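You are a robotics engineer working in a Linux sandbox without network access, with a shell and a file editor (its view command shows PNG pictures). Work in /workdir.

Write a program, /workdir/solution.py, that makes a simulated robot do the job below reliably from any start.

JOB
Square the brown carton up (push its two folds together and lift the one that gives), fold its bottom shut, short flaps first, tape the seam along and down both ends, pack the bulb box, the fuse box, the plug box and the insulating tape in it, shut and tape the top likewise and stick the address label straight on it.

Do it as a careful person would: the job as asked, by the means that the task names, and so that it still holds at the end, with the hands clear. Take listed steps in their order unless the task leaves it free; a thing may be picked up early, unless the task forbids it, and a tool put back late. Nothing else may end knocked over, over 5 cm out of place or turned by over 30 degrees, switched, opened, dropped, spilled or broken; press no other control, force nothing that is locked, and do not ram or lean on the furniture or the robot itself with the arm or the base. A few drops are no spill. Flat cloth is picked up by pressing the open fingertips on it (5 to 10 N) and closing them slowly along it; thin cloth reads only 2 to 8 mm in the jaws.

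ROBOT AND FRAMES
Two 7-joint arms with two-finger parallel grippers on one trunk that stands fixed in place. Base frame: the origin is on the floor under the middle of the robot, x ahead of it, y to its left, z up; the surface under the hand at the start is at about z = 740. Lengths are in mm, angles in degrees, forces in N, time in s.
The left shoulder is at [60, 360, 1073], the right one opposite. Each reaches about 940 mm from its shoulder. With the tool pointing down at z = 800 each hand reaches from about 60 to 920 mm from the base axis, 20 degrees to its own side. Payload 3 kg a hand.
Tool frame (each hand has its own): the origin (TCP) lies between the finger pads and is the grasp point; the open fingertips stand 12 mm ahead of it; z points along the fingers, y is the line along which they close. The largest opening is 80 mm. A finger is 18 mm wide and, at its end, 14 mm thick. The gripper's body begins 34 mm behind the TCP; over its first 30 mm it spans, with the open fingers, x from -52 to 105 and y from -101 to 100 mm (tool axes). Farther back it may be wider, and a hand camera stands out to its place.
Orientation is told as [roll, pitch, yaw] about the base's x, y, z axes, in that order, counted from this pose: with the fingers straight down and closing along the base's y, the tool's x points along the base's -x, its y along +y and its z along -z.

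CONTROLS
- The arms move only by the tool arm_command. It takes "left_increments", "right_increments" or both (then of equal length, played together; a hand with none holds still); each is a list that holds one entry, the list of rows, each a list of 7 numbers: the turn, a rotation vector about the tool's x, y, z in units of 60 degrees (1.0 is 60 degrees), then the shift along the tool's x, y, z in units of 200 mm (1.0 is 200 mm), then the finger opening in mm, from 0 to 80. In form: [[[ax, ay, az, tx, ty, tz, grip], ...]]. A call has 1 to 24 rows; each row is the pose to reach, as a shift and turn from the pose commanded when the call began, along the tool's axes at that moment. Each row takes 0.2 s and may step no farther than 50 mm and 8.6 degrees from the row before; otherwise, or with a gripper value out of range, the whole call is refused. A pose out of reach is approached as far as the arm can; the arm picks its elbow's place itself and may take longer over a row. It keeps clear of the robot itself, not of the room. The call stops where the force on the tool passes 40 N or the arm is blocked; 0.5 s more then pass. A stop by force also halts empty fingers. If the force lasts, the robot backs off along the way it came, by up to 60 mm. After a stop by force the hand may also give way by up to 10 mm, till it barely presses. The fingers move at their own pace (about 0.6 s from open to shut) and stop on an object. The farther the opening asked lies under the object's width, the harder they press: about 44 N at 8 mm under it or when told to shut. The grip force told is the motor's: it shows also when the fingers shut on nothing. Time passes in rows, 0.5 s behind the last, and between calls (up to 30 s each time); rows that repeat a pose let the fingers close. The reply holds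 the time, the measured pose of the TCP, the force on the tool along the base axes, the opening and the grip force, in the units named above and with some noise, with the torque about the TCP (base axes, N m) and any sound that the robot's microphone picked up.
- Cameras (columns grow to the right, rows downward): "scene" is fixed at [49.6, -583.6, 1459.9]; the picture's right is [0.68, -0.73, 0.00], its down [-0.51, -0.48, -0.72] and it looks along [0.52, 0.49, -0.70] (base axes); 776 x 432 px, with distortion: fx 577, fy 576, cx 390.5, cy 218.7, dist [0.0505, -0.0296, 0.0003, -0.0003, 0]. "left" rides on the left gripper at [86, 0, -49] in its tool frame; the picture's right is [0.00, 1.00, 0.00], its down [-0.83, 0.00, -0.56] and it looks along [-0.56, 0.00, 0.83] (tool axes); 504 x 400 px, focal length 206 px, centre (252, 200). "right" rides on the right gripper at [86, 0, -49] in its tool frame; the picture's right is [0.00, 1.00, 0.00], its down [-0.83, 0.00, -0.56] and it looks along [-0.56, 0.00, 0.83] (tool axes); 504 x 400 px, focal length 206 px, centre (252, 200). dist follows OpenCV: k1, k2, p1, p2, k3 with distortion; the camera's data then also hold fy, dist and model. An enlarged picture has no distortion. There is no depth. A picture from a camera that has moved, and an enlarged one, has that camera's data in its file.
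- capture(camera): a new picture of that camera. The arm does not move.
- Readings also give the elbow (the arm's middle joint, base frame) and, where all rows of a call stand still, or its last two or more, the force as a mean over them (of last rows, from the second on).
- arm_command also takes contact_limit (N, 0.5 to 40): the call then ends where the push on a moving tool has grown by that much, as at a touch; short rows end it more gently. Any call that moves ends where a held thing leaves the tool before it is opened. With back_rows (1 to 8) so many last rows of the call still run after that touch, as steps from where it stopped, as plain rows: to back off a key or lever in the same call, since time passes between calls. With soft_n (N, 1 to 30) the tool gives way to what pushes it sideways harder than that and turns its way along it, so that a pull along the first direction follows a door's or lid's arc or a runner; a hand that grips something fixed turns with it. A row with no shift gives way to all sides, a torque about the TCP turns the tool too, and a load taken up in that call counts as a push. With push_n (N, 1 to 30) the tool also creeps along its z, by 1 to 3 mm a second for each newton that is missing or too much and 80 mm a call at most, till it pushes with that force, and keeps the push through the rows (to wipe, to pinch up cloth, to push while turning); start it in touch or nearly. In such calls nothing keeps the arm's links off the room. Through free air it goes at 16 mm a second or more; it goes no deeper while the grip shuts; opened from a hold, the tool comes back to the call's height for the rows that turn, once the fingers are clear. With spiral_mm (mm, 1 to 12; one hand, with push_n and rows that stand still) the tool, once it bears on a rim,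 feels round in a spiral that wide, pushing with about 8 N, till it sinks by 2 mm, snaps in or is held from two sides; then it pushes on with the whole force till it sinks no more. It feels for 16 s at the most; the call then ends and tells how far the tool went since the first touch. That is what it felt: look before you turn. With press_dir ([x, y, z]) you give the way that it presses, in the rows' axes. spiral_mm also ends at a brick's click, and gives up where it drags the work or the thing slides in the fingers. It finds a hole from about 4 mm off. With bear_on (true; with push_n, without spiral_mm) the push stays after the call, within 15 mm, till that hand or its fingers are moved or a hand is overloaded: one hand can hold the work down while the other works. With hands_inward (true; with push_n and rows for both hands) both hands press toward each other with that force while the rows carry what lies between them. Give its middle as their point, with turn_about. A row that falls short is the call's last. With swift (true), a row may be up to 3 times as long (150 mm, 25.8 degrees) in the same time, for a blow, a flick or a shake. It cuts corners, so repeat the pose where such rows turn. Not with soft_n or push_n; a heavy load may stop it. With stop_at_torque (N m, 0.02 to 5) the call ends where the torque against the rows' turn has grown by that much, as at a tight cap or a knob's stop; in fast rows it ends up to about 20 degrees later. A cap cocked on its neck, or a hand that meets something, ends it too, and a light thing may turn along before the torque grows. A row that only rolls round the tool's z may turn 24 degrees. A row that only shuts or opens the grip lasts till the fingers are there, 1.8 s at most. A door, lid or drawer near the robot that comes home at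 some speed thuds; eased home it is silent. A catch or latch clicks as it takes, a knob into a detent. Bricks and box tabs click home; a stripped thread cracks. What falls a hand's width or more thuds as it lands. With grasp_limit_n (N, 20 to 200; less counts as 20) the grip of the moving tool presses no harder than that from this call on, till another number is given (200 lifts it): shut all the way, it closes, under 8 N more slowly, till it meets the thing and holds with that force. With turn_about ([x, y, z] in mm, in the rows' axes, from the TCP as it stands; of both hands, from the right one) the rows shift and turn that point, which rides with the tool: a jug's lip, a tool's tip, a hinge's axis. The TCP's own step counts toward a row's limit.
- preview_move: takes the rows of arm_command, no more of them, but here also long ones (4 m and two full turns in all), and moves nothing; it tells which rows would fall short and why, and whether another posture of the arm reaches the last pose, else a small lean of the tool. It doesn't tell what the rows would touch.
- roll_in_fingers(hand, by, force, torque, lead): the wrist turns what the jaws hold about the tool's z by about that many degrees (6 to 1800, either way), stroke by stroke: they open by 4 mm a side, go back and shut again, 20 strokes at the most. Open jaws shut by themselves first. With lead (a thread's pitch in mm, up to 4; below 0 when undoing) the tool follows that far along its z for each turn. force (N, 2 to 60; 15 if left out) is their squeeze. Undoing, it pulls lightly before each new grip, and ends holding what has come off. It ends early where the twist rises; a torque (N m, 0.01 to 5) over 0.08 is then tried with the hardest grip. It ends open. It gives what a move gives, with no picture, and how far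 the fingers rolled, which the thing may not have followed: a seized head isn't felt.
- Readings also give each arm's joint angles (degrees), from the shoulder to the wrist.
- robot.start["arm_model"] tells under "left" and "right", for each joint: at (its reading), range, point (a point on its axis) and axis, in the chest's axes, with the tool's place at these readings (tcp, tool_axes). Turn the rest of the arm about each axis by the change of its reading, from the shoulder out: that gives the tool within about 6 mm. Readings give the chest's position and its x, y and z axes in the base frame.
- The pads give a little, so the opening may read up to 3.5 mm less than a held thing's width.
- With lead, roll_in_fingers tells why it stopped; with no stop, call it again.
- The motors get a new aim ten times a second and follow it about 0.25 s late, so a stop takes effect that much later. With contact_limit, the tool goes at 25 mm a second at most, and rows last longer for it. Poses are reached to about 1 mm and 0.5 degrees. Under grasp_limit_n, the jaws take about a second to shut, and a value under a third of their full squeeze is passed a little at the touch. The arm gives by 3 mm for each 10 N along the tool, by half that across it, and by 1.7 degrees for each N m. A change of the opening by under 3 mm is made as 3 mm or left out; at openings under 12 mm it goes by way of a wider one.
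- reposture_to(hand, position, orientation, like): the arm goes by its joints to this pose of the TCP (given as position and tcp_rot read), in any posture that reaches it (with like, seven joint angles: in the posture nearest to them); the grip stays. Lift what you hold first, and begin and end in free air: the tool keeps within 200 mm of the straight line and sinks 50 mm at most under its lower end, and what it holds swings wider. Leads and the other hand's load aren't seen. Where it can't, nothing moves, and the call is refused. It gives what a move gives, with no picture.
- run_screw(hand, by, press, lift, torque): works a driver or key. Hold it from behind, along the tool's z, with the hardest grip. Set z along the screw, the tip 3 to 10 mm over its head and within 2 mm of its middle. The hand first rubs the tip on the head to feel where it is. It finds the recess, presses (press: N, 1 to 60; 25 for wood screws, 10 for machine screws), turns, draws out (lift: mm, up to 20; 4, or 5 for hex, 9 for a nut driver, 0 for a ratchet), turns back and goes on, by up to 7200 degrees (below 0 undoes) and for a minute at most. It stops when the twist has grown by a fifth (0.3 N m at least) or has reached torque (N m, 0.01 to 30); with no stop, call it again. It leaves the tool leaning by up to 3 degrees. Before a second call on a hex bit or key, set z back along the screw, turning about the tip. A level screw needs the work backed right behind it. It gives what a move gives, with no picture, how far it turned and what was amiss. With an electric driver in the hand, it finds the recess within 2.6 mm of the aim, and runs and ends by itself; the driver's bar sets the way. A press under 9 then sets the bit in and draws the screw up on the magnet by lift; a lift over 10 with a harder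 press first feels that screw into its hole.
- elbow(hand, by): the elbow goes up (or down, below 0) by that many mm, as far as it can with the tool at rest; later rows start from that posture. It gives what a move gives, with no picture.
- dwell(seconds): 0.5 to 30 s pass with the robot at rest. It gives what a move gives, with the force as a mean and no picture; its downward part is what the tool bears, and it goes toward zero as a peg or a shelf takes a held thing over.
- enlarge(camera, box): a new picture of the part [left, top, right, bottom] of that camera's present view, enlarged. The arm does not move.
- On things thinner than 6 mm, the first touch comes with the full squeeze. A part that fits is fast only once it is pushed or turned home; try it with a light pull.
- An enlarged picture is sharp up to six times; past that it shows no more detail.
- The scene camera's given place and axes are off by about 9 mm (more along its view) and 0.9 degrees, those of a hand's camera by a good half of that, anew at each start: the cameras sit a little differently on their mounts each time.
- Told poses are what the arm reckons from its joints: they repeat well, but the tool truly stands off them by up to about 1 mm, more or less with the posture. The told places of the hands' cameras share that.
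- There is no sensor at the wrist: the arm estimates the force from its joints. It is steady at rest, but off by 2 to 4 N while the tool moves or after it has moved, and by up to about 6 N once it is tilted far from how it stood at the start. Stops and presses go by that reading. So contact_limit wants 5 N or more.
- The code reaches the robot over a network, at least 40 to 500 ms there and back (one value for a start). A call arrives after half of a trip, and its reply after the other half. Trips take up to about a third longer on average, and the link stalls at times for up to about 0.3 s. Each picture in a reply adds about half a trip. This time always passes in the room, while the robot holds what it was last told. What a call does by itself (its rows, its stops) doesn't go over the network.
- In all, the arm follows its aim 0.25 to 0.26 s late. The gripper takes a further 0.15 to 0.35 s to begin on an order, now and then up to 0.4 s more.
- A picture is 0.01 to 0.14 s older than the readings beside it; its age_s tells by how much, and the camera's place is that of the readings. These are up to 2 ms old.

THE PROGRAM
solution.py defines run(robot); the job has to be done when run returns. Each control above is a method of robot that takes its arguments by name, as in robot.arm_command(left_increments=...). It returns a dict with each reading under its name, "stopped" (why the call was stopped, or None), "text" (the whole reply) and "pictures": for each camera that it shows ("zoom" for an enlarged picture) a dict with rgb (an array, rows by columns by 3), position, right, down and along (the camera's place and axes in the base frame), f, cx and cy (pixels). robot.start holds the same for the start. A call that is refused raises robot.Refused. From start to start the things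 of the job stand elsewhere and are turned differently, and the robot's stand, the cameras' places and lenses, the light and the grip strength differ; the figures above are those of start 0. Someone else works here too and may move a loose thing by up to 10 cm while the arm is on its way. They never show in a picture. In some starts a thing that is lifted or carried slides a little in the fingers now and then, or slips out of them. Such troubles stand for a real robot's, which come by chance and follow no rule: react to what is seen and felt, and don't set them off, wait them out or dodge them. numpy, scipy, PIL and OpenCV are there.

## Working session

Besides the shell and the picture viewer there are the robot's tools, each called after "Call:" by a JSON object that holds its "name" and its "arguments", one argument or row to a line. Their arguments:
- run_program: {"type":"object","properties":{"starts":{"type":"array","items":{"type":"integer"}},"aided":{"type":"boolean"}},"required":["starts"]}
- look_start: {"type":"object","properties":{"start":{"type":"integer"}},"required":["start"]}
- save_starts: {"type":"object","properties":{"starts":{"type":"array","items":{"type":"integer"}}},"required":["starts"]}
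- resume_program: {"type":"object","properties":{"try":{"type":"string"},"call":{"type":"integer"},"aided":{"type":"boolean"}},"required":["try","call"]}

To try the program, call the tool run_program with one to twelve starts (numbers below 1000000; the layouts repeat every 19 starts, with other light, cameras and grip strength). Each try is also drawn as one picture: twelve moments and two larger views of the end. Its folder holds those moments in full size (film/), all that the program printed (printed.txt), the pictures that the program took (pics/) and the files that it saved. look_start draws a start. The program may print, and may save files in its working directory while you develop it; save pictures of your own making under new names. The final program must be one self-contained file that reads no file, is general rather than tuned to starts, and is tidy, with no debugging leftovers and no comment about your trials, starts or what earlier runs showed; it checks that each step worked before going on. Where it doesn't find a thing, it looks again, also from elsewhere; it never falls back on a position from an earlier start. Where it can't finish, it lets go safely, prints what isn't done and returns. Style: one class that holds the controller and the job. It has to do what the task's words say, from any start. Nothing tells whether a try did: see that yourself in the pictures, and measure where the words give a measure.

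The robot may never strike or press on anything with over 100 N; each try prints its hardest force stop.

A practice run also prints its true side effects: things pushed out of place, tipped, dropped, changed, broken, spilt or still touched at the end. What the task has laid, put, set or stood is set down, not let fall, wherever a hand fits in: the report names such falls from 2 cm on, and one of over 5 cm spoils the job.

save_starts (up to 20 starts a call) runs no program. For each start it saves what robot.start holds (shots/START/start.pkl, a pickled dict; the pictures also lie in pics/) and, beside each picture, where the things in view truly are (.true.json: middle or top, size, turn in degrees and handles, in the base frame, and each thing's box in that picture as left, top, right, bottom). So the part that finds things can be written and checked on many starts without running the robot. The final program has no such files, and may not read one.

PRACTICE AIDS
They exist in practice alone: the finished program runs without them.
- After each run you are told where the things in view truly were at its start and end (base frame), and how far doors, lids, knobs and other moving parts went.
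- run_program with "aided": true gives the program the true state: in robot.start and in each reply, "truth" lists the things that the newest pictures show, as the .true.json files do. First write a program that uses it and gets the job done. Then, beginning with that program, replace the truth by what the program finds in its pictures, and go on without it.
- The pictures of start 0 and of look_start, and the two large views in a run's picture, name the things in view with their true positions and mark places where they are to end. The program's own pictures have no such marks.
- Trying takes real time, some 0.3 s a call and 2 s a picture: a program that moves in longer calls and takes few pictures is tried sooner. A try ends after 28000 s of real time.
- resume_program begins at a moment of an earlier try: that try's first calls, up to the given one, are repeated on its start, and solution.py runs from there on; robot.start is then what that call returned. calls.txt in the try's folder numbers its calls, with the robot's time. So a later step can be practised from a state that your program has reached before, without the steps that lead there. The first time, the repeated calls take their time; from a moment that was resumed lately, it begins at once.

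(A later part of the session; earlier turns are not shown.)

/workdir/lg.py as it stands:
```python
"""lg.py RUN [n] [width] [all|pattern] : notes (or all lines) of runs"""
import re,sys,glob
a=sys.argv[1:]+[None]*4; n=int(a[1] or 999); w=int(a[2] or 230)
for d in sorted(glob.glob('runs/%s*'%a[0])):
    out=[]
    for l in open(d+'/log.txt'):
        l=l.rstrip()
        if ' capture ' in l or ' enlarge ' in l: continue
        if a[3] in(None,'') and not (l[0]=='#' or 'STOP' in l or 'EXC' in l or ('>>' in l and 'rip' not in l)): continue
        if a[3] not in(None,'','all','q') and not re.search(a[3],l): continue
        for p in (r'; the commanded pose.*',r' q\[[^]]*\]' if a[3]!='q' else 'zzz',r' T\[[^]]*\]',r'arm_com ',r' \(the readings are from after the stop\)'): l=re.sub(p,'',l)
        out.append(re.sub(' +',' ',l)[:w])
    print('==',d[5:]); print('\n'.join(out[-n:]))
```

```bash
cd /workdir && python3 lg.py 096_start79 2000 200 all | head -150
```

```text
== 096_start79
# PHASE 0 finding the things
1 t2 |l [478 261 1048] [0 0 0] F[2 0 0] w80.0 g0 |r [473 -235 1085] [0 0 0] F[0 2 1] w80.0 g0
2 repostu t3 |l [330 560 1130] [0 0 0] F[1 0 1] w80.0 g0
3 repostu t5 |r [490 -270 1124] [0 29 0] F[0 0 2] w80.0 g0
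4 t6 |r [490 -270 1124] [0 29 0] F[1 0 1] w80.0 g0
7 repostu t8 |r [535 -519 1094] [0 29 10] F[0 2 1] w80.0 g0
8 t8 |r [534 -518 1094] [0 29 10] F[0 1 1] w80.0 g0
11 repostu t10 |r [551 -410 1112] [0 0 55] F[2 0 1] w80.0 g0
12 t11 |r [552 -410 1112] [0 0 55] F[1 0 2] w80.0 g0
15 repostu t13 |r [524 -334 1120] [-1 -3 28] F[1 -2 1] w80.0 g0
16 repostu t14 |r [488 -270 1120] [0 -6 0] F[1 0 2] w80.0 g0
17 t15 |r [488 -270 1120] [0 -6 0] F[1 0 2] w80.0 g0
20 repostu t17 |r [525 -203 1122] [2 -2 -27] F[0 0 1] w80.0 g0
21 repostu t19 |r [552 -129 1112] [0 0 -55] F[0 -1 1] w80.0 g0
22 t20 |r [552 -129 1112] [0 0 -55] F[-1 -1 1] w80.0 g0
25 repostu t22 |r [530 -321 1139] [-3 -3 -38] F[0 0 1] w80.0 g0
26 repostu t25 |r [444 -474 1148] [-4 -1 -20] F[2 0 1] w80.0 g0
27 repostu t26 |r [330 -560 1130] [0 0 0] F[0 0 1] w80.0 g0
28 repostu t28 |l [486 346 1154] [-1 12 3] F[-1 1 1] w80.0 g0
29 repostu t29 |l [460 19 1123] [0 29 0] F[1 1 1] w80.0 g0
30 t30 |l [460 20 1124] [0 29 0] F[2 0 1] w80.0 g0
33 repostu t32 |l [480 -57 1112] [7 13 19] F[1 1 0] w80.0 g0
34 repostu t33 |l [479 -148 1112] [0 0 35] F[1 1 1] w80.0 g0
35 t34 |l [479 -149 1112] [0 0 35] F[0 1 1] w80.0 g0
38 repostu t36 |l [503 -83 1119] [-2 -2 2] F[1 -1 2] w80.0 g0
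39 repostu t38 |l [517 -14 1120] [0 -6 -30] F[0 -1 0] w80.0 g0
40 t38 |l [516 -14 1120] [0 -6 -30] F[1 -1 1] w80.0 g0
43 repostu t40 |l [550 13 1116] [2 -2 -60] F[0 -1 1] w80.0 g0
44 repostu t42 |l [580 42 1112] [0 0 -90] F[1 -1 1] w80.0 g0
45 t42 |l [580 42 1112] [0 0 -90] F[1 -1 1] w80.0 g0
48 repostu t57 |l [530 381 1158] [5 5 -43] F[1 -1 0] w80.0 g0
49 repostu t58 |l [330 559 1130] [0 0 0] F[1 0 1] w80.0 g0
50 repostu t60 |r [454 -498 1043] [0 10 -1] F[0 0 2] w80.0 g0
51 repostu t61 |r [524 -380 897] [0 19 0] F[1 0 2] w80.0 g0
52 t62 |r [524 -380 897] [0 19 0] F[1 0 2] w80.0 g0
54 repostu t64 |l [540 308 1069] [1 7 0] F[1 -1 1] w80.0 g0
55 repostu t66 |l [462 -85 897] [0 19 0] F[1 2 2] w80.0 g0
56 repostu t68 |r [453 -498 1043] [-1 10 -1] F[0 0 0] w80.0 g0
57 repostu t69 |r [330 -560 1130] [0 0 0] F[1 0 -1] w80.0 g0
58 t71 |l [462 -83 898] [0 19 0] F[2 0 1] w80.0 g0
# survey layout 3 desk 351.0
# PHASE 1 squaring the carton
# station [501 -229.3 0 ]
60 repostu t80 |l [499 -72 891] [-4 9 -45] F[-1 0 1] w80.0 g0
61 repostu t82 |l [532 -67 892] [0 4 -90] F[1 -1 0] w80.0 g0
62 repostu t83 |r [467 -491 1035] [-4 6 43] F[0 -1 2] w80.0 g0
63 repostu t86 |r [533 -346 894] [0 4 90] F[-1 0 1] w80.0 g0
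64 t88 |l [533 -66 776] [0 4 -90] F[0 0 2] w12.0 g0 |r [533 -346 780] [0 4 90] F[0 1 2] w12.2 g0
65 t90 |l [533 -66 762] [0 4 -90] F[-1 4 10] w12.2 g1 |r [532 -346 765] [0 4 90] F[-3 2 12] w12.2 g0
66 t92 |l [504 -89 762] [0 4 -90] F[5 6 12] w11.8 g0 |r [502 -368 765] [0 4 90] F[3 2 10] w11.8 g0
67 t94 |l [501 -90 776] [0 4 -90] F[1 -1 1] w12.0 g0 |r [501 -368 780] [0 4 90] F[0 0 2] w12.2 g0
68 t96 |l [502 -90 890] [0 4 -90] F[0 -1 1] w12.0 g0 |r [501 -368 895] [0 4 90] F[0 1 0] w12.2 g0
69 repostu t98 |l [442 -118 1086] [0 6 -62] F[1 1 1] w12.0 g0
70 repostu t100 |r [387 -445 1007] [15 14 65] F[2 0 1] w12.2 g0
71 repostu t101 |r [434 -336 1087] [0 6 58] F[-2 1 0] w12.2 g0
72 t103 |l [441 -117 1087] [0 6 -62] F[1 0 2] w80.0 g0 |r [434 -336 1087] [0 6 58] F[-3 1 1] w80.0 g0
# carton lying [503.5 -229 -89.7] moved [2.5 0.2 0.3] err [0 0 0] skew 88.0 [0 0 0 0] ly0.88 ly0.88 W2/178/2 F-/-0/0/0 z742.0 tilt0
# station [503.5 -229 0.3]
75 repostu t110 |l [502 -30 892] [0 0 -90] F[1 -2 1] w80.0 g0
76 repostu t112 |r [486 -372 995] [1 3 75] F[1 2 2] w80.0 g0
77 repostu t113 |r [505 -428 893] [0 0 90] F[2 2 1] w80.0 g0
78 t115 |l [503 -30 769] [0 0 -90] F[-1 -1 2] w39.9 g0 |r [505 -428 770] [0 0 90] F[0 1 0] w40.0 g0
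79 t117 |l [502 -30 752] [0 0 -90] F[0 0 0] w39.9 g0 |r [505 -428 753] [0 0 90] F[-1 1 2] w40.0 g0
80 t118 |l [505 -35 752] [0 1 -90] F[0 29 8] w39.9 g0 |r [504 -422 754] [0 0 90] F[-1 -28 1] w40.0 g0
81 t122 |l [503 -33 759] [0 0 -90] F[1 8 0] w39.9 g0 |r [505 -417 795] [0 0 90] F[0 -8 1] w40.0 g0
82 t127 |l [504 -169 867] [0 -28 -90] F[0 2 1] w39.9 g0 |r [505 -453 879] [0 0 90] F[1 -3 0] w40.0 g0
83 t130 |l [504 -228 902] [0 -47 -90] F[0 2 2] w40.0 g0 |r [504 -416 896] [0 -7 90] F[0 -2 1] w40.0 g0
84 dwell t150 {'seconds': 20} |l [504 -229 902] [0 -47 -90] F[0 3 2] w39.9 g0 |r [504 -416 896] [0 -7 90] F[0 -2 1] w40.0 g0
85 t153 |l [503 -188 818] [0 -38 -90] F[0 -1 2] w39.9 g0 |r [505 -472 890] [0 0 90] F[-2 1 2] w40.0 g0
86 t155 |l [503 -178 785] [0 -38 -90] F[1 0 2] w39.9 g0 |r [505 -449 896] [0 0 90] F[-1 -2 0] w40.0 g0
87 t157 |l [503 -160 788] [0 -38 -90] F[0 1 1] w39.9 g0 |r [505 -467 899] [0 0 90] F[1 0 0] w40.0 g0
88 t160 |l [502 -131 955] [0 -38 -90] F[1 0 2] w39.9 g0 |r [505 -496 1066] [0 0 90] F[1 1 0] w40.0 g0
89 repostu t161 |l [476 -166 988] [-8 -17 -78] F[0 0 1] w39.9 g0
90 repostu t163 |l [437 -173 1109] [0 -1 -62] F[1 0 1] w39.9 g0
91 repostu t164 |r [428 -420 1108] [0 -1 58] F[0 0 1] w40.0 g0
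92 t166 |l [437 -173 1108] [0 -1 -62] F[2 0 1] w80.0 g0 |r [428 -420 1108] [0 -1 58] F[-1 0 1] w80.0 g0
# carton lying [504.1 -313.3 -90.4] moved [0.2 -14.2 -0.7] err [0.1 -0.8 -0.4] skew 2.7 [-2 -2 1 2] ly0.78 W87/93/87 F-/-0/0/0 z742.0 tilt0
# PHASE 2 standing it up
# station [456 -157.3 10 ]
95 repostu t175 |l [438 -239 1058] [-24 -15 -39] F[0 0 1] w80.0 g0
96 repostu t176 |l [497 -206 999] [-40 -15 0] F[0 1 3] w80.0 g0
97 repostu t178 |r [461 -406 1051] [19 -15 32] F[0 0 -1] w80.0 g0
98 repostu t179 |r [495 -420 999] [40 -15 0] F[1 -2 -2] w80.0 g0
99 t181 |l [496 -206 899] [-40 -15 0] F[1 1 3] w80.0 g0 |r [494 -420 899] [40 -15 0] F[1 -2 0] w80.0 g0
100 t183 |l [496 -223 899] [-40 -15 0] F[2 8 3] w80.0 g0 |r [495 -403 900] [39 -15 0] F[0 -10 -1] w80.0 g0
101 t188 |l [527 -86 936] [-40 58 8] F[-1 10 0] w80.0 g1 |r [552 -266 936] [39 58 7] F[2 -10 -1] w80.0 g1
102 t190 |l [520 -55 884] [-39 75 10] F[-1 11 1] w80.0 g1 |r [552 -232 885] [38 75 9] F[1 -10 0] w80.0 g0
103 t191 |l [521 -54 875] [-40 75 10] F[-1 10 3] w80.0 g0 |r [552 -232 876] [38 75 9] F[0 -10 5] w80.0 g0
104 t193 |l [518 -42 875] [-40 75 10] F[1 0 1] w80.0 g0 |r [554 -245 875] [40 75 10] F[-2 0 -2] w80.0 g0
105 t195 |l [506 -24 1072] [-40 55 10] F[1 1 1] w80.0 g0 |r [549 -265 1071] [40 55 10] F[0 0 -1] w80.0 g0
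106 repostu t196 |l [431 -32 1099] [-29 17 -22] F[1 0 2] w80.0 g0
107 repostu t198 |l [389 -31 1156] [0 -1 -62] F[0 0 1] w80.0 g0
108 repostu t200 |r [461 -257 1132] [25 20 26] F[1 0 -1] w80.0 g0
109 repostu t201 |r [381 -278 1155] [0 -1 58] F[1 -1 2] w80.0 g0
110 t202 |l [389 -32 1156] [0 -1 -62] F[0 0 2] w80.0 g0 |r [381 -278 1155] [0 -1 58] F[1 -1 2] w80.0 g0
# carton inverted [456.9 -155.7 -79.5] moved [0.9 1.6 0.5] err [0.9 -0.7 0.5] skew 3.4 [-1 -0 -0 1] in0.80 W87/93/87 F0/-0/0/0 z866.0 tilt90
# PHASE 3 folding the short bottom flaps
113 repostu t205 |l [422 31 1036] [-30 0 10] F[0 0 2] w80.0 g0
114 repostu t206 |r [492 -342 1036] [30 0 10] F[1 1 1] w80.0 g0
115 t208 |l [423 24 947] [-30 0 10] F[0 1 1] w80.0 g0 |r [490 -335 946] [30 0 10] F[2 -1 0] w80.0 g0
116 t213 {'contact_limit': 20} |l [438 -54 918] [-15 0 10] F[1 2 6] w80.0 g0 |r [477 -257 918] [15 0 10] F[2 -1 6] w80.0 g0
117 t214 |l [432 -28 881] [-15 0 10] F[2 -6 2] w80.0 g0 |r [481 -284 880] [15 0 10] F[0 5 2] w80.0 g0
118 dwell t230 {'seconds': 15} |l [432 -27 881] [-15 0 10] F[2 -5 2] w80.0 g0 |r [481 -284 880] [15 0 10] F[0 5 2] w80.0 g0
119 t232 |l [434 -32 931] [-15 0 10] F[0 -1 1] w80.0 g0 |r [480 -278 930] [15 0 10] F[-1 0 1] w80.0 g0
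120 t234 |l [432 -20 1044] [-30 0 10] F[1 1 2] w80.0 g0 |r [482 -292 1044] [30 0 10] F[0 -2 0] w80.0 g0
121 repostu t236 |l [389 -30 1155] [0 -1 -62] F[1 0 1] w80.0 g0
122 repostu t237 |r [380 -277 1156] [0 -1 58] F[0 -1 0] w80.0 g0
123 t238 |l [389 -30 1155] [0 -1 -62] F[2 0 1] w80.0 g0 |r [381 -277 1155] [0 -1 58] F[0 -1 0] w80.0 g0
# carton inverted [457.2 -155.6 -79.6] moved [0.3 0.2 -0.1] err [1.2 -1.1 0.4] skew 0.4 [-1 88 -0 89] in0.76 in0.71 W90/90/90 F0/91/0/89 z866.0 tilt90
# PHASE 4 folding the long bottom flaps
# station [483 -253.3 30 ]
126 repostu t258 |l [329 561 1129] [0 0 0] F[1 0 1] w80.0 g0
127 repostu t260 |r [533 -142 1051] [0 0 100] F[1 -1 1] w80.0 g0
128 t262 |r [533 -141 971] [0 0 100] F[1 0 1] w40.0 g0
129 t264 |r [533 -141 971] [0 0 100] F[0 0 1] w3.3 g38
130 t269 |r [522 -320 972] [0 0 30] F[1 -1 1] w3.3 g37
131 t271 |r [522 -320 971] [0 0 30] F[1 0 1] w40.4 g0
132 t272 |r [521 -320 1052] [0 0 30] F[1 1 0] w40.4 g0
133 repostu t274 |r [407 -374 1155] [0 -1 58] F[2 0 0] w40.4 g0
134 repostu t276 |l [520 291 1177] [8 2 -29] F[0 -1 1] w80.0 g0
135 repostu t278 |l [414 -126 1156] [0 0 -62] F[0 0 1] w80.0 g0
136 t280 |l [415 -126 1156] [0 -1 -62] F[1 0 1] w80.0 g0 |r [407 -374 1155] [0 -1 58] F[1 1 -1] w80.0 g0
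# carton inverted [484.7 -253.1 -149.9] moved [1.7 0.2 0.1] err [0.2 -1.1 0.1] skew 2.0 [1 89 -1 85] in0.83 W88/92/88 F0/91/-0/89 z866.0 tilt90
139 repostu t282 |l [389 -182 1094] [-24 -11 -20] F[1 0 1] w80.0 g0
140 repostu t284 |l [409 -124 1040] [-42 0 30] F[1 1 2] w80.0 g0
141 repostu t285 |r [481 -373 1115] [20 1 44] F[0 -1 0] w80.0 g0
142 repostu t286 |r [561 -383 1040] [42 0 30] F[2 0 0] w80.0 g0
143 t288 |l [412 -129 942] [-42 0 30] F[0 1 2] w80.0 g0 |r [556 -377 942] [42 0 30] F[0 -2 2] w80.0 g0
144 t292 |l [449 -192 904] [-43 0 30] F[2 -3 8] w80.0 g0 |r [521 -315 903] [42 0 30] F[-4 2 8] w80.0 g0
145 dwell t305 {'seconds': 12} |l [449 -192 904] [-43 0 30] F[2 -2 7] w80.0 g1 |r [521 -315 902] [42 0 30] F[-4 2 6] w80.0 g0
146 t308 |l [438 -173 1039] [-42 0 30] F[1 -1 2] w80.0 g0 |r [531 -333 1039] [42 0 30] F[0 -2 -3] w80.0 g0
147 repostu t310 |l [406 -200 1082] [-22 -11 -20] F[0 -1 0] w80.0 g0
148 repostu t311 |l [418 -126 1142] [0 -1 -62] F[0 -1 0] w80.0 g0
149 repostu t313 |r [409 -374 1143] [0 -1 58] F[1 0 0] w80.0 g0
150 t314 |l [418 -127 1142] [0 -1 -62] F[0 -1 1] w80.0 g0 |r [409 -374 1142] [0 -1 58] F[1 0 0] w80.0 g0
# carton inverted [486.5 -255 -149.8] moved [1.8 -1.8 0 ] err [0.5 -1 0.2] skew 2.2 [48 90 52 86] in0.79 in0.54 W88/92/88 F50/90/52/89 z866.0 tilt90
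# PHASE 5 taping the bottom
153 repostu t317 |l [522 291 1171] [8 2 -29] F[0 -2 1] w80.0 g0
154 repostu t319 |l [331 560 1130] [0 0 0] F[0 0 0] w80.0 g0
155 repostu t321 |r [505 -424 1041] [3 -15 38] F[1 -1 1] w80.0 g0
156 repostu t322 |r [518 -554 919] [0 -17 11] F[0 0 0] w80.0 g0
# near tape gun True [1.7 -1.1 -0.6] [509.7 -557 9.8] err [3.7 1.3 -0.2] q0.35
158 t324 |r [519 -555 809] [0 -17 10] F[0 0 -1] w43.9 g0
159 t326 {'contact_limit': 12} |r [519 -555 769] [0 -17 10] F[1 1 2] w43.9 g0
160 t328 |r [519 -555 769] [0 -17 10] F[1 1 2] w30.0 g0
161 t330 |r [533 -553 768] [0 -17 10] F[-1 1 3] w30.0 g0
162 t332 {'grasp_limit_n': 200} |r [533 -553 768] [0 -17 10] F[0 2 3] w22.1 g38
163 t334 |r [533 -553 789] [0 -17 10] F[2 1 -4] w22.1 g38
164 t336 |r [533 -553 989] [0 -17 10] F[0 -1 -4] w22.1 g38
```

```bash
cd /workdir && python3 lg.py 096_start79 2000 200 all | sed -n '151,330p'
```

```text
165 repostu t339 |l [608 262 1142] [14 -12 -10] F[1 0 0] w80.0 g0
166 repostu t341 |l [446 -280 1033] [0 -28 -24] F[0 -1 1] w80.0 g0
167 repostu t343 |r [597 -482 1037] [12 -14 -6] F[-1 0 -4] w22.1 g38
168 repostu t345 |r [640 -387 1091] [22 -5 -18] F[1 -2 -5] w22.1 g38
169 repostu t346 |r [655 -282 1155] [28 8 -26] F[3 -1 -3] w22.1 g38
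170 repostu t347 |r [642 -213 1155] [29 41 -34] F[1 -1 -4] w22.1 g37
171 repostu t349 |r [623 -176 1202] [20 71 -41] F[2 -1 -4] w22.1 g38
172 repostu t352 |l [459 -72 1096] [51 6 -69] F[1 -1 1] w80.0 g0
173 repostu t353 |l [453 -116 1155] [64 46 -96] F[1 0 0] w80.0 g0
174 repostu t355 |l [418 -177 1229] [-177 86 3] F[0 0 1] w80.0 g0
175 repostu t356 |r [624 -176 1201] [19 72 -42] F[1 0 -4] w22.1 g38
176 t357 |l [418 -177 1229] [-179 86 1] F[0 0 1] w80.0 g0 |r [624 -176 1201] [19 72 -42] F[1 0 -4] w22.1 g38
# gun True [19 -6.7 16.2] true [24 -7.2 16.9] g38
178 repostu t359 |l [475 -147 1182] [80 45 -91] F[0 -2 0] w80.0 g0
179 repostu t361 |l [524 -115 1139] [73 0 -79] F[0 -2 2] w80.0 g0
180 repostu t362 |l [485 -188 1061] [40 -22 -60] F[0 -1 1] w80.0 g0
181 repostu t364 |l [445 -282 1032] [0 -28 -24] F[1 0 1] w80.0 g0
182 repostu t365 |r [623 -174 1205] [20 73 -41] F[2 -1 -4] w22.1 g38
183 t366 |l [445 -282 1032] [0 -28 -24] F[1 0 1] w80.0 g0 |r [623 -174 1205] [20 73 -41] F[2 -1 -4] w22.1 g38
184 t367 |l [446 -282 973] [0 -28 -24] F[-1 0 4] w80.0 g0
185 t369 |l [446 -282 934] [0 -28 -24] F[0 -1 11] w79.5 g0
186 t372 |r [618 -176 1051] [20 73 -41] F[1 0 -3] w22.1 g38
187 t374 |r [610 -181 1050] [20 73 -41] F[2 1 -3] w22.1 g39
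188 t375 |r [610 -181 1051] [18 73 -43] F[4 1 -3] w22.1 g38
189 t376 |r [611 -181 1051] [16 73 -46] F[5 2 -3] w22.1 g38 >>heard: rip
190 t378 |r [611 -181 1068] [15 73 -46] F[6 0 -6] w22.1 g38 >>heard: rip
191 t380 |r [611 -180 1087] [16 73 -46] F[6 -1 -5] w22.1 g38 >>heard: rip
# tail pry 3.0 rips 3 w 22.1
192 t381 |r [614 -179 1087] [20 73 -40] F[0 -3 -4] w22.1 g38
193 t384 |r [571 -204 1122] [34 70 -27] F[2 1 -5] w22.1 g38
194 t386 |r [570 -204 1117] [35 71 -27] F[1 0 -5] w22.1 g38
195 t387 |r [570 -204 1115] [35 71 -27] F[1 0 -5] w22.1 g38
196 t388 |r [571 -204 1114] [35 71 -27] F[1 0 -5] w22.1 g38
197 t389 |r [571 -204 1112] [35 71 -27] F[1 0 -5] w22.1 g37
198 t390 |r [571 -204 1111] [35 71 -27] F[0 0 -4] w22.1 g38
199 t392 |r [571 -204 1109] [35 71 -27] F[0 0 -4] w22.1 g38
200 t393 |r [571 -204 1107] [35 71 -27] F[1 0 -4] w22.1 g38
201 t394 |r [571 -204 1106] [35 71 -27] F[0 -1 -5] w22.1 g38
202 t395 |r [570 -204 1106] [35 70 -26] F[0 0 0] w22.1 g38 >>heard: rip
203 t396 |r [570 -204 1106] [36 70 -26] F[0 1 5] w22.1 g38
# felt 9 w 22.1
204 t399 |r [531 -227 1106] [36 70 -25] F[4 2 5] w22.1 g38 >>heard: rip, rip
205 t401 |l [445 -281 953] [0 -28 -24] F[-1 -1 0] w80.0 g0
206 t403 |l [412 -128 992] [0 -28 -50] F[1 -1 1] w80.0 g0
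207 t408 |r [399 -305 1106] [36 70 -26] F[0 1 6] w22.1 g38 >>heard: rip, rip, rip, rip
208 t411 |r [317 -352 1108] [68 52 3] F[3 -1 -5] w22.1 g38
209 t413 |l [539 -227 982] [0 -28 -70] F[0 -1 2] w80.0 g0
210 t416 |l [540 -228 933] [0 -28 -70] F[0 0 9] w80.0 g0
211 t420 |r [233 -401 999] [85 17 13] F[-2 -2 -6] w22.1 g38
212 t421 |r [236 -399 1000] [85 17 13] F[-2 -2 -6] w22.1 g38
213 t423 |r [237 -399 1000] [85 17 13] F[-2 -2 -6] w22.1 g38
214 t424 |r [238 -398 999] [85 17 13] F[-2 -1 -6] w22.1 g38
215 t425 |r [240 -397 1000] [85 17 13] F[-2 -2 -6] w22.1 g38
216 t426 |r [241 -396 1000] [85 17 13] F[-2 -1 -6] w22.1 g39
217 t427 |r [242 -396 1000] [85 17 13] F[-2 -2 -6] w22.1 g38
218 t429 |r [244 -395 1000] [85 17 13] F[-2 -1 -6] w22.1 g38
219 t430 |r [244 -394 999] [85 18 13] F[-4 -3 -6] w22.1 g38 >>heard: rip
# felt 7 w 22.1
220 t432 |r [244 -394 982] [85 17 13] F[-2 -1 -4] w22.1 g38
221 t433 |r [244 -394 980] [85 16 13] F[-2 -3 -5] w22.1 g38 >>heard: rip
222 t435 |r [244 -394 962] [85 16 13] F[-4 -4 -4] w22.1 g38
223 t436 |r [244 -395 960] [85 15 13] F[-5 -4 -5] w22.1 g38
224 t437 |r [244 -395 959] [85 14 14] F[-4 -4 -5] w22.1 g38
225 t438 |r [244 -395 958] [85 12 14] F[-4 -4 -5] w22.1 g37
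226 t440 |r [243 -395 958] [85 11 14] F[-3 -4 -6] w22.1 g38
# tail pry 7.5 rips 1 w 22.1
227 t445 |r [301 -361 1058] [0 74 -60] F[0 -1 -6] w22.1 g37 >>heard: snap
228 t446 |r [302 -361 1058] [0 74 -60] F[0 -1 -6] w22.1 g38
229 t448 |r [301 -361 1192] [0 74 -60] F[1 -1 -5] w22.1 g38
230 t450 |l [539 -227 1062] [0 -28 -70] F[1 -1 1] w80.0 g0
231 repostu t453 |l [612 274 1141] [11 -8 -37] F[0 -1 0] w80.0 g0
232 repostu t456 |l [330 560 1130] [0 0 0] F[0 -1 2] w80.0 g0
233 repostu t457 |r [366 -393 1185] [37 50 -26] F[1 -2 -8] w22.1 g38
234 repostu t458 |r [435 -435 1197] [43 22 -19] F[0 -1 -4] w22.1 g38
235 repostu t459 |r [477 -486 1106] [33 7 -19] F[0 -1 -4] w22.1 g39
236 repostu t461 |r [505 -529 1034] [19 -8 -9] F[-2 1 -2] w22.1 g39
237 repostu t462 |r [529 -554 988] [0 -16 10] F[0 -1 -2] w22.1 g38
238 t465 |r [529 -554 813] [0 -16 10] F[0 1 -5] w22.1 g38
239 t468 {'contact_limit': 12} |r [530 -553 770] [0 -17 10] F[-1 1 -1] w22.1 g38
240 t471 |r [530 -553 768] [0 -16 10] F[-1 1 1] w34.0 g0
241 t472 |r [522 -555 768] [0 -16 10] F[1 1 1] w43.9 g0
242 t475 |r [515 -556 917] [0 -16 10] F[0 -1 1] w43.9 g0
# near tape gun True [-0.5 -0.3 -0.2] [509.1 -557.3 9.7] err [3.2 1 -0.3] q0.36
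244 repostu t476 |l [525 290 1159] [8 2 -29] F[0 0 1] w80.0 g0
245 repostu t478 |l [419 -130 1118] [0 -1 -62] F[1 -1 2] w80.0 g0
246 repostu t479 |r [500 -426 1026] [5 -14 37] F[1 -3 1] w43.9 g0
247 repostu t481 |r [410 -376 1119] [0 -1 58] F[1 0 0] w43.9 g0
248 t482 |l [420 -129 1119] [0 -1 -62] F[1 0 1] w80.0 g0 |r [410 -376 1119] [0 -1 58] F[0 0 0] w80.0 g0
# carton inverted [489 -248.6 -148.6] moved [2.5 6.4 1.2] err [0.5 -1.6 0.4] skew 2.5 [90 90 90 90] in0.73 W87/93/87 F90/90/90/90 z866.0 tilt90
251 repostu t485 |l [525 289 1159] [9 3 -29] F[0 0 0] w80.0 g0
252 repostu t488 |l [331 560 1130] [0 0 0] F[-1 -1 0] w80.0 g0
253 repostu t489 |r [500 -282 1104] [6 29 122] F[-2 2 2] w80.0 g0
254 repostu t491 |r [539 -82 1064] [40 28 -157] F[0 1 1] w80.0 g0
255 t493 |r [540 -81 1064] [40 28 -157] F[-1 1 0] w80.0 g0
# tape 1 True 3
257 repostu t495 |r [504 -314 1010] [22 22 101] F[0 2 -1] w80.0 g0
258 repostu t497 |r [438 -388 1023] [40 28 23] F[0 0 0] w80.0 g0
259 t498 |r [438 -388 1023] [40 28 23] F[0 0 -1] w80.0 g0
261 repostu t500 |r [357 -420 1065] [40 27 -18] F[1 -2 -2] w80.0 g0
262 t500 |r [358 -420 1064] [40 27 -17] F[1 -1 -2] w80.0 g0
# tape -1 True 2
# NOT OK
# PHASE 5 taping the bottom
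264 repostu t502 |r [454 -489 976] [27 0 -12] F[-1 -1 0] w80.0 g0
265 repostu t504 |r [519 -556 919] [0 -17 10] F[0 1 2] w80.0 g0
# near tape gun True [0 0 0.1] [509.2 -557.3 9.8] err [3.2 1 -0.2] q0.38
267 t506 |r [519 -555 809] [0 -17 10] F[1 0 2] w43.9 g0
268 t508 {'contact_limit': 12} |r [519 -555 770] [0 -17 10] F[-1 -1 3] w43.9 g0
269 t510 |r [518 -555 770] [0 -17 10] F[-1 -1 3] w30.0 g0
270 t512 |r [533 -553 769] [0 -17 10] F[-2 0 0] w30.0 g0
271 t514 {'grasp_limit_n': 200} |r [533 -553 769] [0 -17 10] F[-1 -2 1] w22.1 g38
272 t515 |r [532 -553 789] [0 -17 10] F[-1 -1 -6] w22.1 g38
273 t518 |r [533 -553 989] [0 -17 10] F[1 -2 -5] w22.1 g38
274 repostu t520 |l [606 264 1142] [14 -12 -9] F[0 -1 1] w80.0 g0
275 repostu t523 |l [449 -275 1033] [0 -28 -23] F[1 -1 0] w80.0 g0
276 repostu t524 |r [638 -486 1058] [17 -17 -9] F[0 -1 -4] w22.1 g38
277 repostu t526 |r [718 -379 1142] [36 -8 -21] F[1 -3 -5] w22.1 g38
278 repostu t528 |r [699 -290 1137] [42 20 -25] F[0 -1 -5] w22.1 g38
279 repostu t529 |r [666 -215 1157] [39 47 -28] F[2 -1 -4] w22.1 g38
280 repostu t531 |r [624 -166 1201] [20 72 -40] F[1 -3 -6] w22.1 g38
281 repostu t534 |l [491 -113 1062] [55 10 -74] F[0 0 1] w80.0 g0
282 repostu t535 |l [467 -137 1137] [64 48 -98] F[0 0 0] w80.0 g0
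283 repostu t537 |l [419 -172 1229] [179 86 0] F[1 0 1] w80.0 g0
284 repostu t538 |r [624 -167 1201] [19 72 -40] F[1 -3 -5] w22.1 g38
285 t538 |l [419 -171 1229] [-180 86 1] F[1 0 2] w80.0 g0 |r [624 -167 1201] [19 72 -40] F[1 -3 -5] w22.1 g38
# gun True [19.9 -7.5 16.5] true [23.5 -7.2 17.4] g38
287 repostu t540 |l [479 -111 1238] [65 42 -94] F[-1 -1 2] w80.0 g0
288 repostu t542 |l [513 -74 1272] [50 -6 -72] F[1 -1 2] w80.0 g0
289 repostu t544 |l [488 -188 1153] [29 -25 -55] F[0 0 2] w80.0 g0
290 repostu t546 |l [448 -275 1033] [0 -28 -22] F[0 -1 1] w80.0 g0
291 repostu t546 |r [623 -166 1204] [20 72 -40] F[1 -1 -6] w22.1 g38
292 t547 |l [449 -275 1033] [0 -28 -22] F[0 -1 1] w80.0 g0 |r [623 -166 1204] [20 72 -40] F[2 -1 -6] w22.1 g38
293 t548 |l [448 -275 973] [0 -28 -22] F[1 0 2] w80.0 g0
294 t550 |l [449 -276 933] [0 -28 -22] F[1 -1 8] w80.0 g0
295 t553 |r [619 -167 1050] [20 72 -40] F[0 1 -4] w22.1 g38
296 t556 |r [611 -173 1050] [20 72 -40] F[2 1 -4] w22.1 g38
297 t557 |r [611 -172 1050] [18 73 -41] F[4 1 -4] w22.1 g38
298 t558 |r [612 -172 1050] [16 73 -45] F[6 1 -4] w22.1 g38 >>heard: rip
299 t560 |r [612 -172 1067] [16 73 -45] F[5 2 -6] w22.1 g38 >>heard: rip
300 t562 |r [612 -172 1086] [16 73 -45] F[6 3 -7] w22.1 g38 >>heard: rip
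# tail pry 3.0 rips 3 w 22.1
301 t563 |r [615 -170 1086] [20 72 -39] F[1 0 -6] w22.1 g38
302 t566 |r [573 -196 1121] [34 70 -26] F[2 1 -5] w22.1 g38
303 t568 |r [572 -195 1115] [34 70 -26] F[0 1 -5] w22.1 g38
304 t569 |r [573 -196 1114] [34 70 -26] F[-1 0 -5] w22.1 g38
305 t570 |r [572 -196 1113] [34 70 -26] F[-1 0 -5] w22.1 g38
306 t571 |r [572 -196 1111] [34 70 -26] F[-1 0 -5] w22.1 g38
307 t572 |r [572 -196 1110] [34 70 -26] F[-1 0 -5] w22.1 g38
308 t574 |r [572 -196 1108] [34 70 -26] F[-1 -1 -5] w22.1 g38
309 t575 |r [572 -196 1107] [34 70 -26] F[-1 -1 -5] w22.1 g38
310 t576 |r [572 -196 1106] [34 70 -26] F[-2 -1 -5] w22.1 g38
311 t577 |r [573 -196 1106] [34 70 -26] F[-2 0 1] w22.1 g38 >>heard: rip
312 t578 |r [573 -196 1106] [34 70 -26] F[-2 0 4] w22.1 g38
# felt 9 w 22.1
313 t581 |r [534 -220 1105] [35 70 -25] F[3 1 3] w22.1 g38 >>heard: rip, rip
314 t584 |l [448 -275 953] [0 -28 -22] F[1 0 1] w80.0 g0
315 t585 |l [413 -122 992] [0 -28 -48] F[1 -1 1] w80.0 g0
316 t591 |r [402 -300 1105] [35 70 -25] F[3 1 6] w22.1 g38 >>heard: rip, rip, rip, rip
317 t594 |r [322 -349 1106] [68 52 4] F[2 0 -6] w22.1 g38
318 t596 |l [542 -220 983] [0 -28 -69] F[0 0 2] w80.0 g0
319 t599 |l [541 -220 934] [0 -28 -69] F[-1 0 9] w80.0 g0
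320 t603 |r [239 -399 999] [84 18 14] F[-1 -2 -6] w22.1 g39
321 t604 |r [242 -397 999] [84 17 14] F[0 -2 -6] w22.1 g38
322 t605 |r [243 -396 1000] [84 17 14] F[0 -2 -6] w22.1 g39
323 t607 |r [244 -396 999] [84 17 14] F[0 -2 -6] w22.1 g38
324 t608 |r [246 -395 999] [84 17 14] F[-1 -2 -7] w22.1 g38
325 t609 |r [248 -394 999] [84 17 14] F[-1 -1 -6] w22.1 g38
326 t610 |r [249 -394 1000] [84 17 14] F[-1 -1 -6] w22.1 g38
327 t611 |r [250 -393 999] [84 17 14] F[-2 -1 -6] w22.1 g38
328 t612 |r [250 -393 1000] [84 18 14] F[-4 -2 -6] w22.1 g38
329 t614 |r [252 -392 999] [84 18 14] F[-6 -4 -7] w22.1 g38 >>heard: rip
# felt 8 w 22.1
330 t616 |r [252 -392 982] [84 18 14] F[-4 -4 -4] w22.1 g38 >>heard: rip
331 t618 |r [252 -391 963] [84 18 14] F[-4 -4 -4] w22.1 g38 >>heard: rip
# tail pry 0.0 rips 2 w 22.1
332 t623 |r [306 -359 1056] [1 73 -58] F[-1 -1 -6] w22.1 g38 >>heard: snap
333 t625 |r [306 -359 1191] [1 73 -58] F[0 1 -7] w22.1 g38
334 t627 |l [542 -219 1063] [0 -28 -69] F[-1 1 0] w80.0 g0
335 repostu t630 |l [609 276 1142] [11 -9 -37] F[0 -1 1] w80.0 g0
336 repostu t632 |l [330 560 1130] [0 0 0] F[1 -1 0] w80.0 g0
```

```bash
cd /workdir && grep -n "def " src/d_job.py && sed -n '/def tip_on_end/,/def spread_flaps/p' src/d_job.py
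```

```text
3:    def frame_of(self, across):
8:    def station(self, outline, depth, works, arriving, gap=(25, 4), turns=(-10, 0, 10, 20, 30)):
12:        def rated(work, places, tries):
41:    def room_on_way(self, outline, starts, ends, count=10, name='carton'):
46:    def way_cost(self, outline, start, end):
50:    def work(self, legs, **outcome):
62:    def cost_of(self, legs, but=('carton',)):
66:    def circle(radius):
71:    def rectangle(ahead, aside):
78:    def fold_pose(hand, opened, lift, lean, force, slide):
89:    def squaring(self):
91:        def over(hand, height):
94:        def away(hand, aside, height):
97:        def arc(rows, step, wait=0):
111:    def dragging(self, start, end):
116:        def press(hand, place, height, apart, nearer):
123:        def legs(*spread):
131:    def room_to_slide(self, starts, ends):
136:    def next_slide(self, here, goal):
148:    def square_up(self):
153:            def sliding(place):
174:    def pad_pose(hand, place, level, half, lean, tilt, offset):
180:    def standing_up(self, start, end):
185:        def pads(hand, place, level, half, tilt):
196:    def stand_up(self):
204:    def tipping(self, start, end, second):
209:        def pads(hand, place, level, half, tilt):
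224:    def tip_on_end(self):
234:    def tip_upright(self):
243:    def carrying(self, hand, flap, flip, end):
250:        def pinch(share, height, opening):
259:    def hugging(self, across, end):
263:        def pads(hand, share, height, gap):
271:    def carries(self, end):
278:    def best_carrying(self, frame, across):
292:    def carry_for(self, works, across, depth=85, extra=lambda place: 0, outline=None, **choice):
305:    def flap_pose(hand, stance, long, angle, radius, lean, gap=0, hook=False):
315:    def short_folding(self, stance):
317:        def tips(hand, *row):
327:    def long_folding(self, stance):
328:        def tips(hand, *row):
335:    def spreading(self, most=90):
337:        def hooks(hand, angle, radius, gap=0):
344:    def raising(self):
346:        def tips(hand, *row):
353:    def doable(self, legs, across):
360:    def spread_flaps(self):
365:    def raise_flaps(self):
371:    def fold_short(self):
377:    def stroke_costs(self, places, tries=24):
383:    def access(self, place, flaps, legs, name):
391:    def carry_to_tape(self, *works):
392:        def crowding(place):
399:    def fold_long(self):
409:    def top(self):
412:    def wielding(self, pose):
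416:    def hold_gun(self, seat):
421:    def rolling(self, x, z, tilt, pry=0):
429:    def holding_down(self, x, z, azimuth):
434:    def taping(self, level=ROLLER_RADIUS, near=-ROLLER_OUT, pry=12):
456:    def whole_stroke(self):
459:    def over_gun(self, place, height, opening, back=0):
463:    def gun_taking(self, place=None):
467:    def take_gun(self):
469:        def over(*rows):
495:    def right_gun(self):
517:    def make_room(self):
519:        def nearness(places):
529:    def topplings(self):
531:        def finish():
548:    def swinging(flip, *rows):
555:    def swings(self):
557:        def finish(laying, place):
575:    def gun_layings(self, flip):
592:    def see_gun(self):
596:        def build(seat):
611:    def return_gun(self):
612:        def over(*rows):
630:    def press_tail(self, pose_of, heights):
642:    def stroke(self):
646:        def gun(*row):
649:        def go(part, **felt):
670:    def tape_seen(self, end):
679:        def band(view, x, z):
697:    def taped(self):
705:    def tape(self):
719:    def fetch_gun(self):
728:    def packing_costs(self, places):
730:        def putting(hand, k):
745:    def inside_costs(self, points):
754:    def holding(size, point, yaw, holds, opening):
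760:    def hull_of(poses):
764:    def tightness(self, poses, solids):
770:    def grasps(self, name, source, solids, longest=100):
786:    def crowding(self, place):
796:    def transfers(self, name, source, spot, yaws, longest=100):
816:    def small_things():
820:    def over(pose):
823:    def packings(self, name, source):
830:    def next_transfer(self, name):
852:    def take(self, name, hand, grasp):
876:    def set_down(self, name, hand, release, place, below=0, above=15):
892:    def pack(self, name):
917:    def label_pose(edge, flip, x, z, pitch, opening):
922:    def label_taking(self, hand, flip):
923:        def tips(*rows):
931:    def label_laying(self, hand, flip, azimuth=None):
933:        def tips(*rows):
948:    def laying_costs(self, places, tries=20):
953:    def label_access(self, place):
956:    def label_pressing(self, hand, flip):
958:        def tips(x, z):
963:    def label_seen(self):
972:    def label(self):
996:    def label_ways(self):
1005:    def lay_label(self):
1007:        def lay():
1022:    def pick_up(self, hand, name, put_back):
1026:    def put_down(self, hand, name, place):
1030:    def empty(self, hand):
1033:    def holds(self, hand):
1036:    def let_go(self):
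1052:    def attempt(self, step):
1061:    def steps(self):
1062:        def shutting(end):
1074:    def clear(self):
1078:    def run(self):
1087:def run(robot):
    def tip_on_end(self):
        self.doable(self.tipping(ORIGIN, ORIGIN, 0)[:2], False)
        start = self.frame_of(False)
        end = self.station(self.rectangle(150, 85), 70,
                           [self.tipping(ORIGIN, ORIGIN, 0)[3:], self.tipping(ORIGIN, ORIGIN, 1)[:3]],
                           lambda place: self.cost_of(self.tipping(start, place, 0))
                           + self.way_cost(self.rectangle(125, 80), start, place))
        self.work(self.tipping(start, end, 0), stance='on end', place=end + (0, 0, 180), skew=0, flaps=OPEN)
        return self.stance == 'on end'

    def tip_upright(self):
        start = self.frame_of(False)
        end = self.station(self.circle(140), 110,
                           [self.tipping(ORIGIN, ORIGIN, 1)[3:], self.spreading(), self.raising(), self.packing_costs],
                           lambda place: self.cost_of(self.tipping(start, place, 1)) + self.crowding(place)
                           + self.way_cost(self.rectangle(115, 80), start, place))
        self.work(self.tipping(start, end, 1), stance='upright', place=end, skew=0, flaps=OPEN)
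        return self.stance == 'upright'

    def carrying(self, hand, flap, flip, end):
        """Pinch one upright flap and carry the carton along the desk to a place."""
        start = self.places['carton']
        half, wall = (HALF_LENGTH, SHORT_WALL) if flap % 2 else (HALF_WIDTH, LONG_WALL)
        spot = (heading(90 * flap - 90) * (half + CARD / 2 - 55 * sin(self.flaps[flap]))
                + (MIDDLE_LEVEL[self.stance] + wall + 55) * UP)

        def pinch(share, height, opening):
            pose = spot + height * UP, yawed(90 * flap + flip) @ FINGERS_DOWN, opening
            return pose_at(pose, start + share * (end - start))

        return [{hand: [pinch(0, 80, 40), pinch(0, 0, 40)], 'step': 20}, {hand: [pinch(0, 0, 0)], 'hold': 4},
                {hand: [pinch(share, 2, 0) for share in np.linspace(0, 1, 11)] + [pinch(1, 0, 0)],
                 'step': 12, 'turn': 4},
                {hand: [pinch(1, 0, 40)], 'hold': 3}, {hand: [pinch(1, 80, 40)], 'step': 25}]

    def hugging(self, across, end):
        """Take the carton between the pads of both hands and slide it along the desk to a place."""
        start, way = self.frame_of(across), end - self.places['carton']

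        def pads(hand, share, height, gap):
            half = (HALF_LENGTH if across else HALF_WIDTH) + CARD + gap
            return self.pad_pose(hand, start + share * way, self.top() - 22 + height, half, 48, 0, ORIGIN)

        return [both(pads, [(0, 90, 30), (0, 0, 20)]), both(pads, [(0, 0, -5)], step=4, hold=2),
                both(pads, [(share, 2, -5) for share in np.linspace(0, 1, 7)], step=10, turn=4, hold=1),
                both(pads, [(1, 0, 18)], step=5), both(pads, [(1, 110, 32)])]

    def carries(self, end):
        """The ways to take the carton to a place: by a flap that stands up, or else by its walls."""
        if self.flaps[::2].max() > 25:
            return [self.hugging(across, end) for across in (False, True)]
        flaps = (0, 2) if self.flaps[::2].min() > -25 else (1, 3)
        return [self.carrying(*way, end) for way in itertools.product(HANDS, flaps, (0, 180))]

    def best_carrying(self, frame, across):
        """The cost, the legs and the end of the easiest carry to a station; no legs if the carton stands there."""
        x, y, yaw = start = self.places['carton']
        turn = wrap(frame[2] + 90 * across - yaw, 180)
        if np.linalg.norm(frame - (x, y, frame[2] + 2 * turn)) < 10:
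            return 0, None, start
        plans = [(NO_GO, [], start)]
        for change in (turn, turn - 180 * np.sign(turn)):
            end = vec(*frame[:2], yaw + change)
            cost = 3 + 0.02 * abs(change) + self.way_cost(self.rectangle(114, 79), start, end)
            if abs(change) < 135 and cost < NO_GO:
                plans += [(cost + self.cost_of(legs), legs, end) for legs in self.carries(end)]
        return min(plans, key=lambda plan: plan[0])

    def carry_for(self, works, across, depth=85, extra=lambda place: 0, outline=None, **choice):
        """Sets the carton where the works can be done, with its length along the way ahead or across it."""
        frame = self.station(self.circle(140) if outline is None else outline, depth, works,
                             lambda place: self.best_carrying(place, across)[0] + extra(place), **choice)
        for _ in range(4):
            _, legs, end = self.best_carrying(frame, across)
            if not legs:
                return
            self.work(legs, place=end)

    # ------------------------------------------------------------------ flaps

    @staticmethod
    def flap_pose(hand, stance, long, angle, radius, lean, gap=0, hook=False):
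        """The inner fingertip on the flap at the hand's side: on its outside, or hooked behind it."""
        k = SIDE[hand]
        hinge = vec(0, k * ((HALF_WIDTH if long else HALF_LENGTH) + CARD / 2),
                    MIDDLE_LEVEL[stance] + (LONG_WALL if long else SHORT_WALL))
        tip, outside = vec(0, -k * sin(angle), cos(angle)), vec(0, k * cos(angle), sin(angle))
        edge = 52 if angle + lean < 90 and not hook else 40
        return touching(hinge + radius * tip + outside * (CARD / 2 + gap) * (-1 if hook else 1),
                        leaning(hand, lean), vec(0, -k * edge, 12), 80)

    def short_folding(self, stance):
        """Both short flaps, pressed well past level and held there, so that they spring back to level."""
        def tips(hand, *row):
            return self.flap_pose(hand, stance, False, *row)

        return [both(tips, [(0, 140, 30, 25), (0, 50, 30, 18)], step=25),
                both(tips, [(angle, 50, 30 - angle / 6) for angle in range(0, 91, 10)], step=8,
                     options={'contact_limit': 20}),
                both(tips, [(angle, 48 - (angle - 90) * 0.15, 15) for angle in range(100, 151, 10)], step=12, wait=15),
                both(tips, [(angle, 45, 15) for angle in range(140, 64, -15)], step=12),
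                both(tips, [(50, 50, 20), (10, 150, 30)], step=25)]

    def long_folding(self, stance):
        def tips(hand, *row):
            return self.flap_pose(hand, stance, True, *row)

        return [both(tips, [(0, 150, 42, 25), (0, 52, 42, 18)]),
                both(tips, [(angle, 52 - angle / 9, 42) for angle in range(0, 91, 10)], step=8, wait=12),
                both(tips, [(75, 45, 42), (60, 48, 42), (45, 50, 42, 5), (20, 150, 42, 20)], step=15)]

    def spreading(self, most=90):
        """Bend the long flaps outward."""
        def hooks(hand, angle, radius, gap=0):
            return self.flap_pose(hand, 'upright', True, -angle, radius, 22 - min(angle, most) / 8, gap, True)

        return [both(hooks, [(0, 150, 12), (0, 56, 12)], step=25),
                both(hooks, [(angle, 56) for angle in np.linspace(10, most, 9)], step=8, wait=12),
                both(hooks, [(most * 2 / 3, 56), (most / 3, 56, 5), (most / 6, 150)], step=15)]

    def raising(self):
        """Bring the long flaps back up.  They stay leaning out a little, or the short ones would jam on them."""
        def tips(hand, *row):
            return self.flap_pose(hand, 'upright', True, *row)

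        return [both(tips, [(-35, 170, 35, 20), (-50, 100, 35, 20), (-50, 62, 35, 14)], step=20),
                both(tips, [(angle, 60, 35) for angle in (-40, -30, -20, -10, 0, 8)], step=8, hold=10),
                both(tips, [(-15, 60, 35, 5), (-18, 150, 35, 10)], step=15)]

    def doable(self, legs, across):
        """Lays legs out on the carton, after carrying it elsewhere if the arms can't run them where it stands."""
        frame = self.frame_of(across)
        if abs(frame[2]) > 55 or self.rate(legs, [frame], 150)[0][0] >= NO_GO:
            self.carry_for([legs], across)
        return at_place(legs, self.frame_of(across))

    def spread_flaps(self):
```

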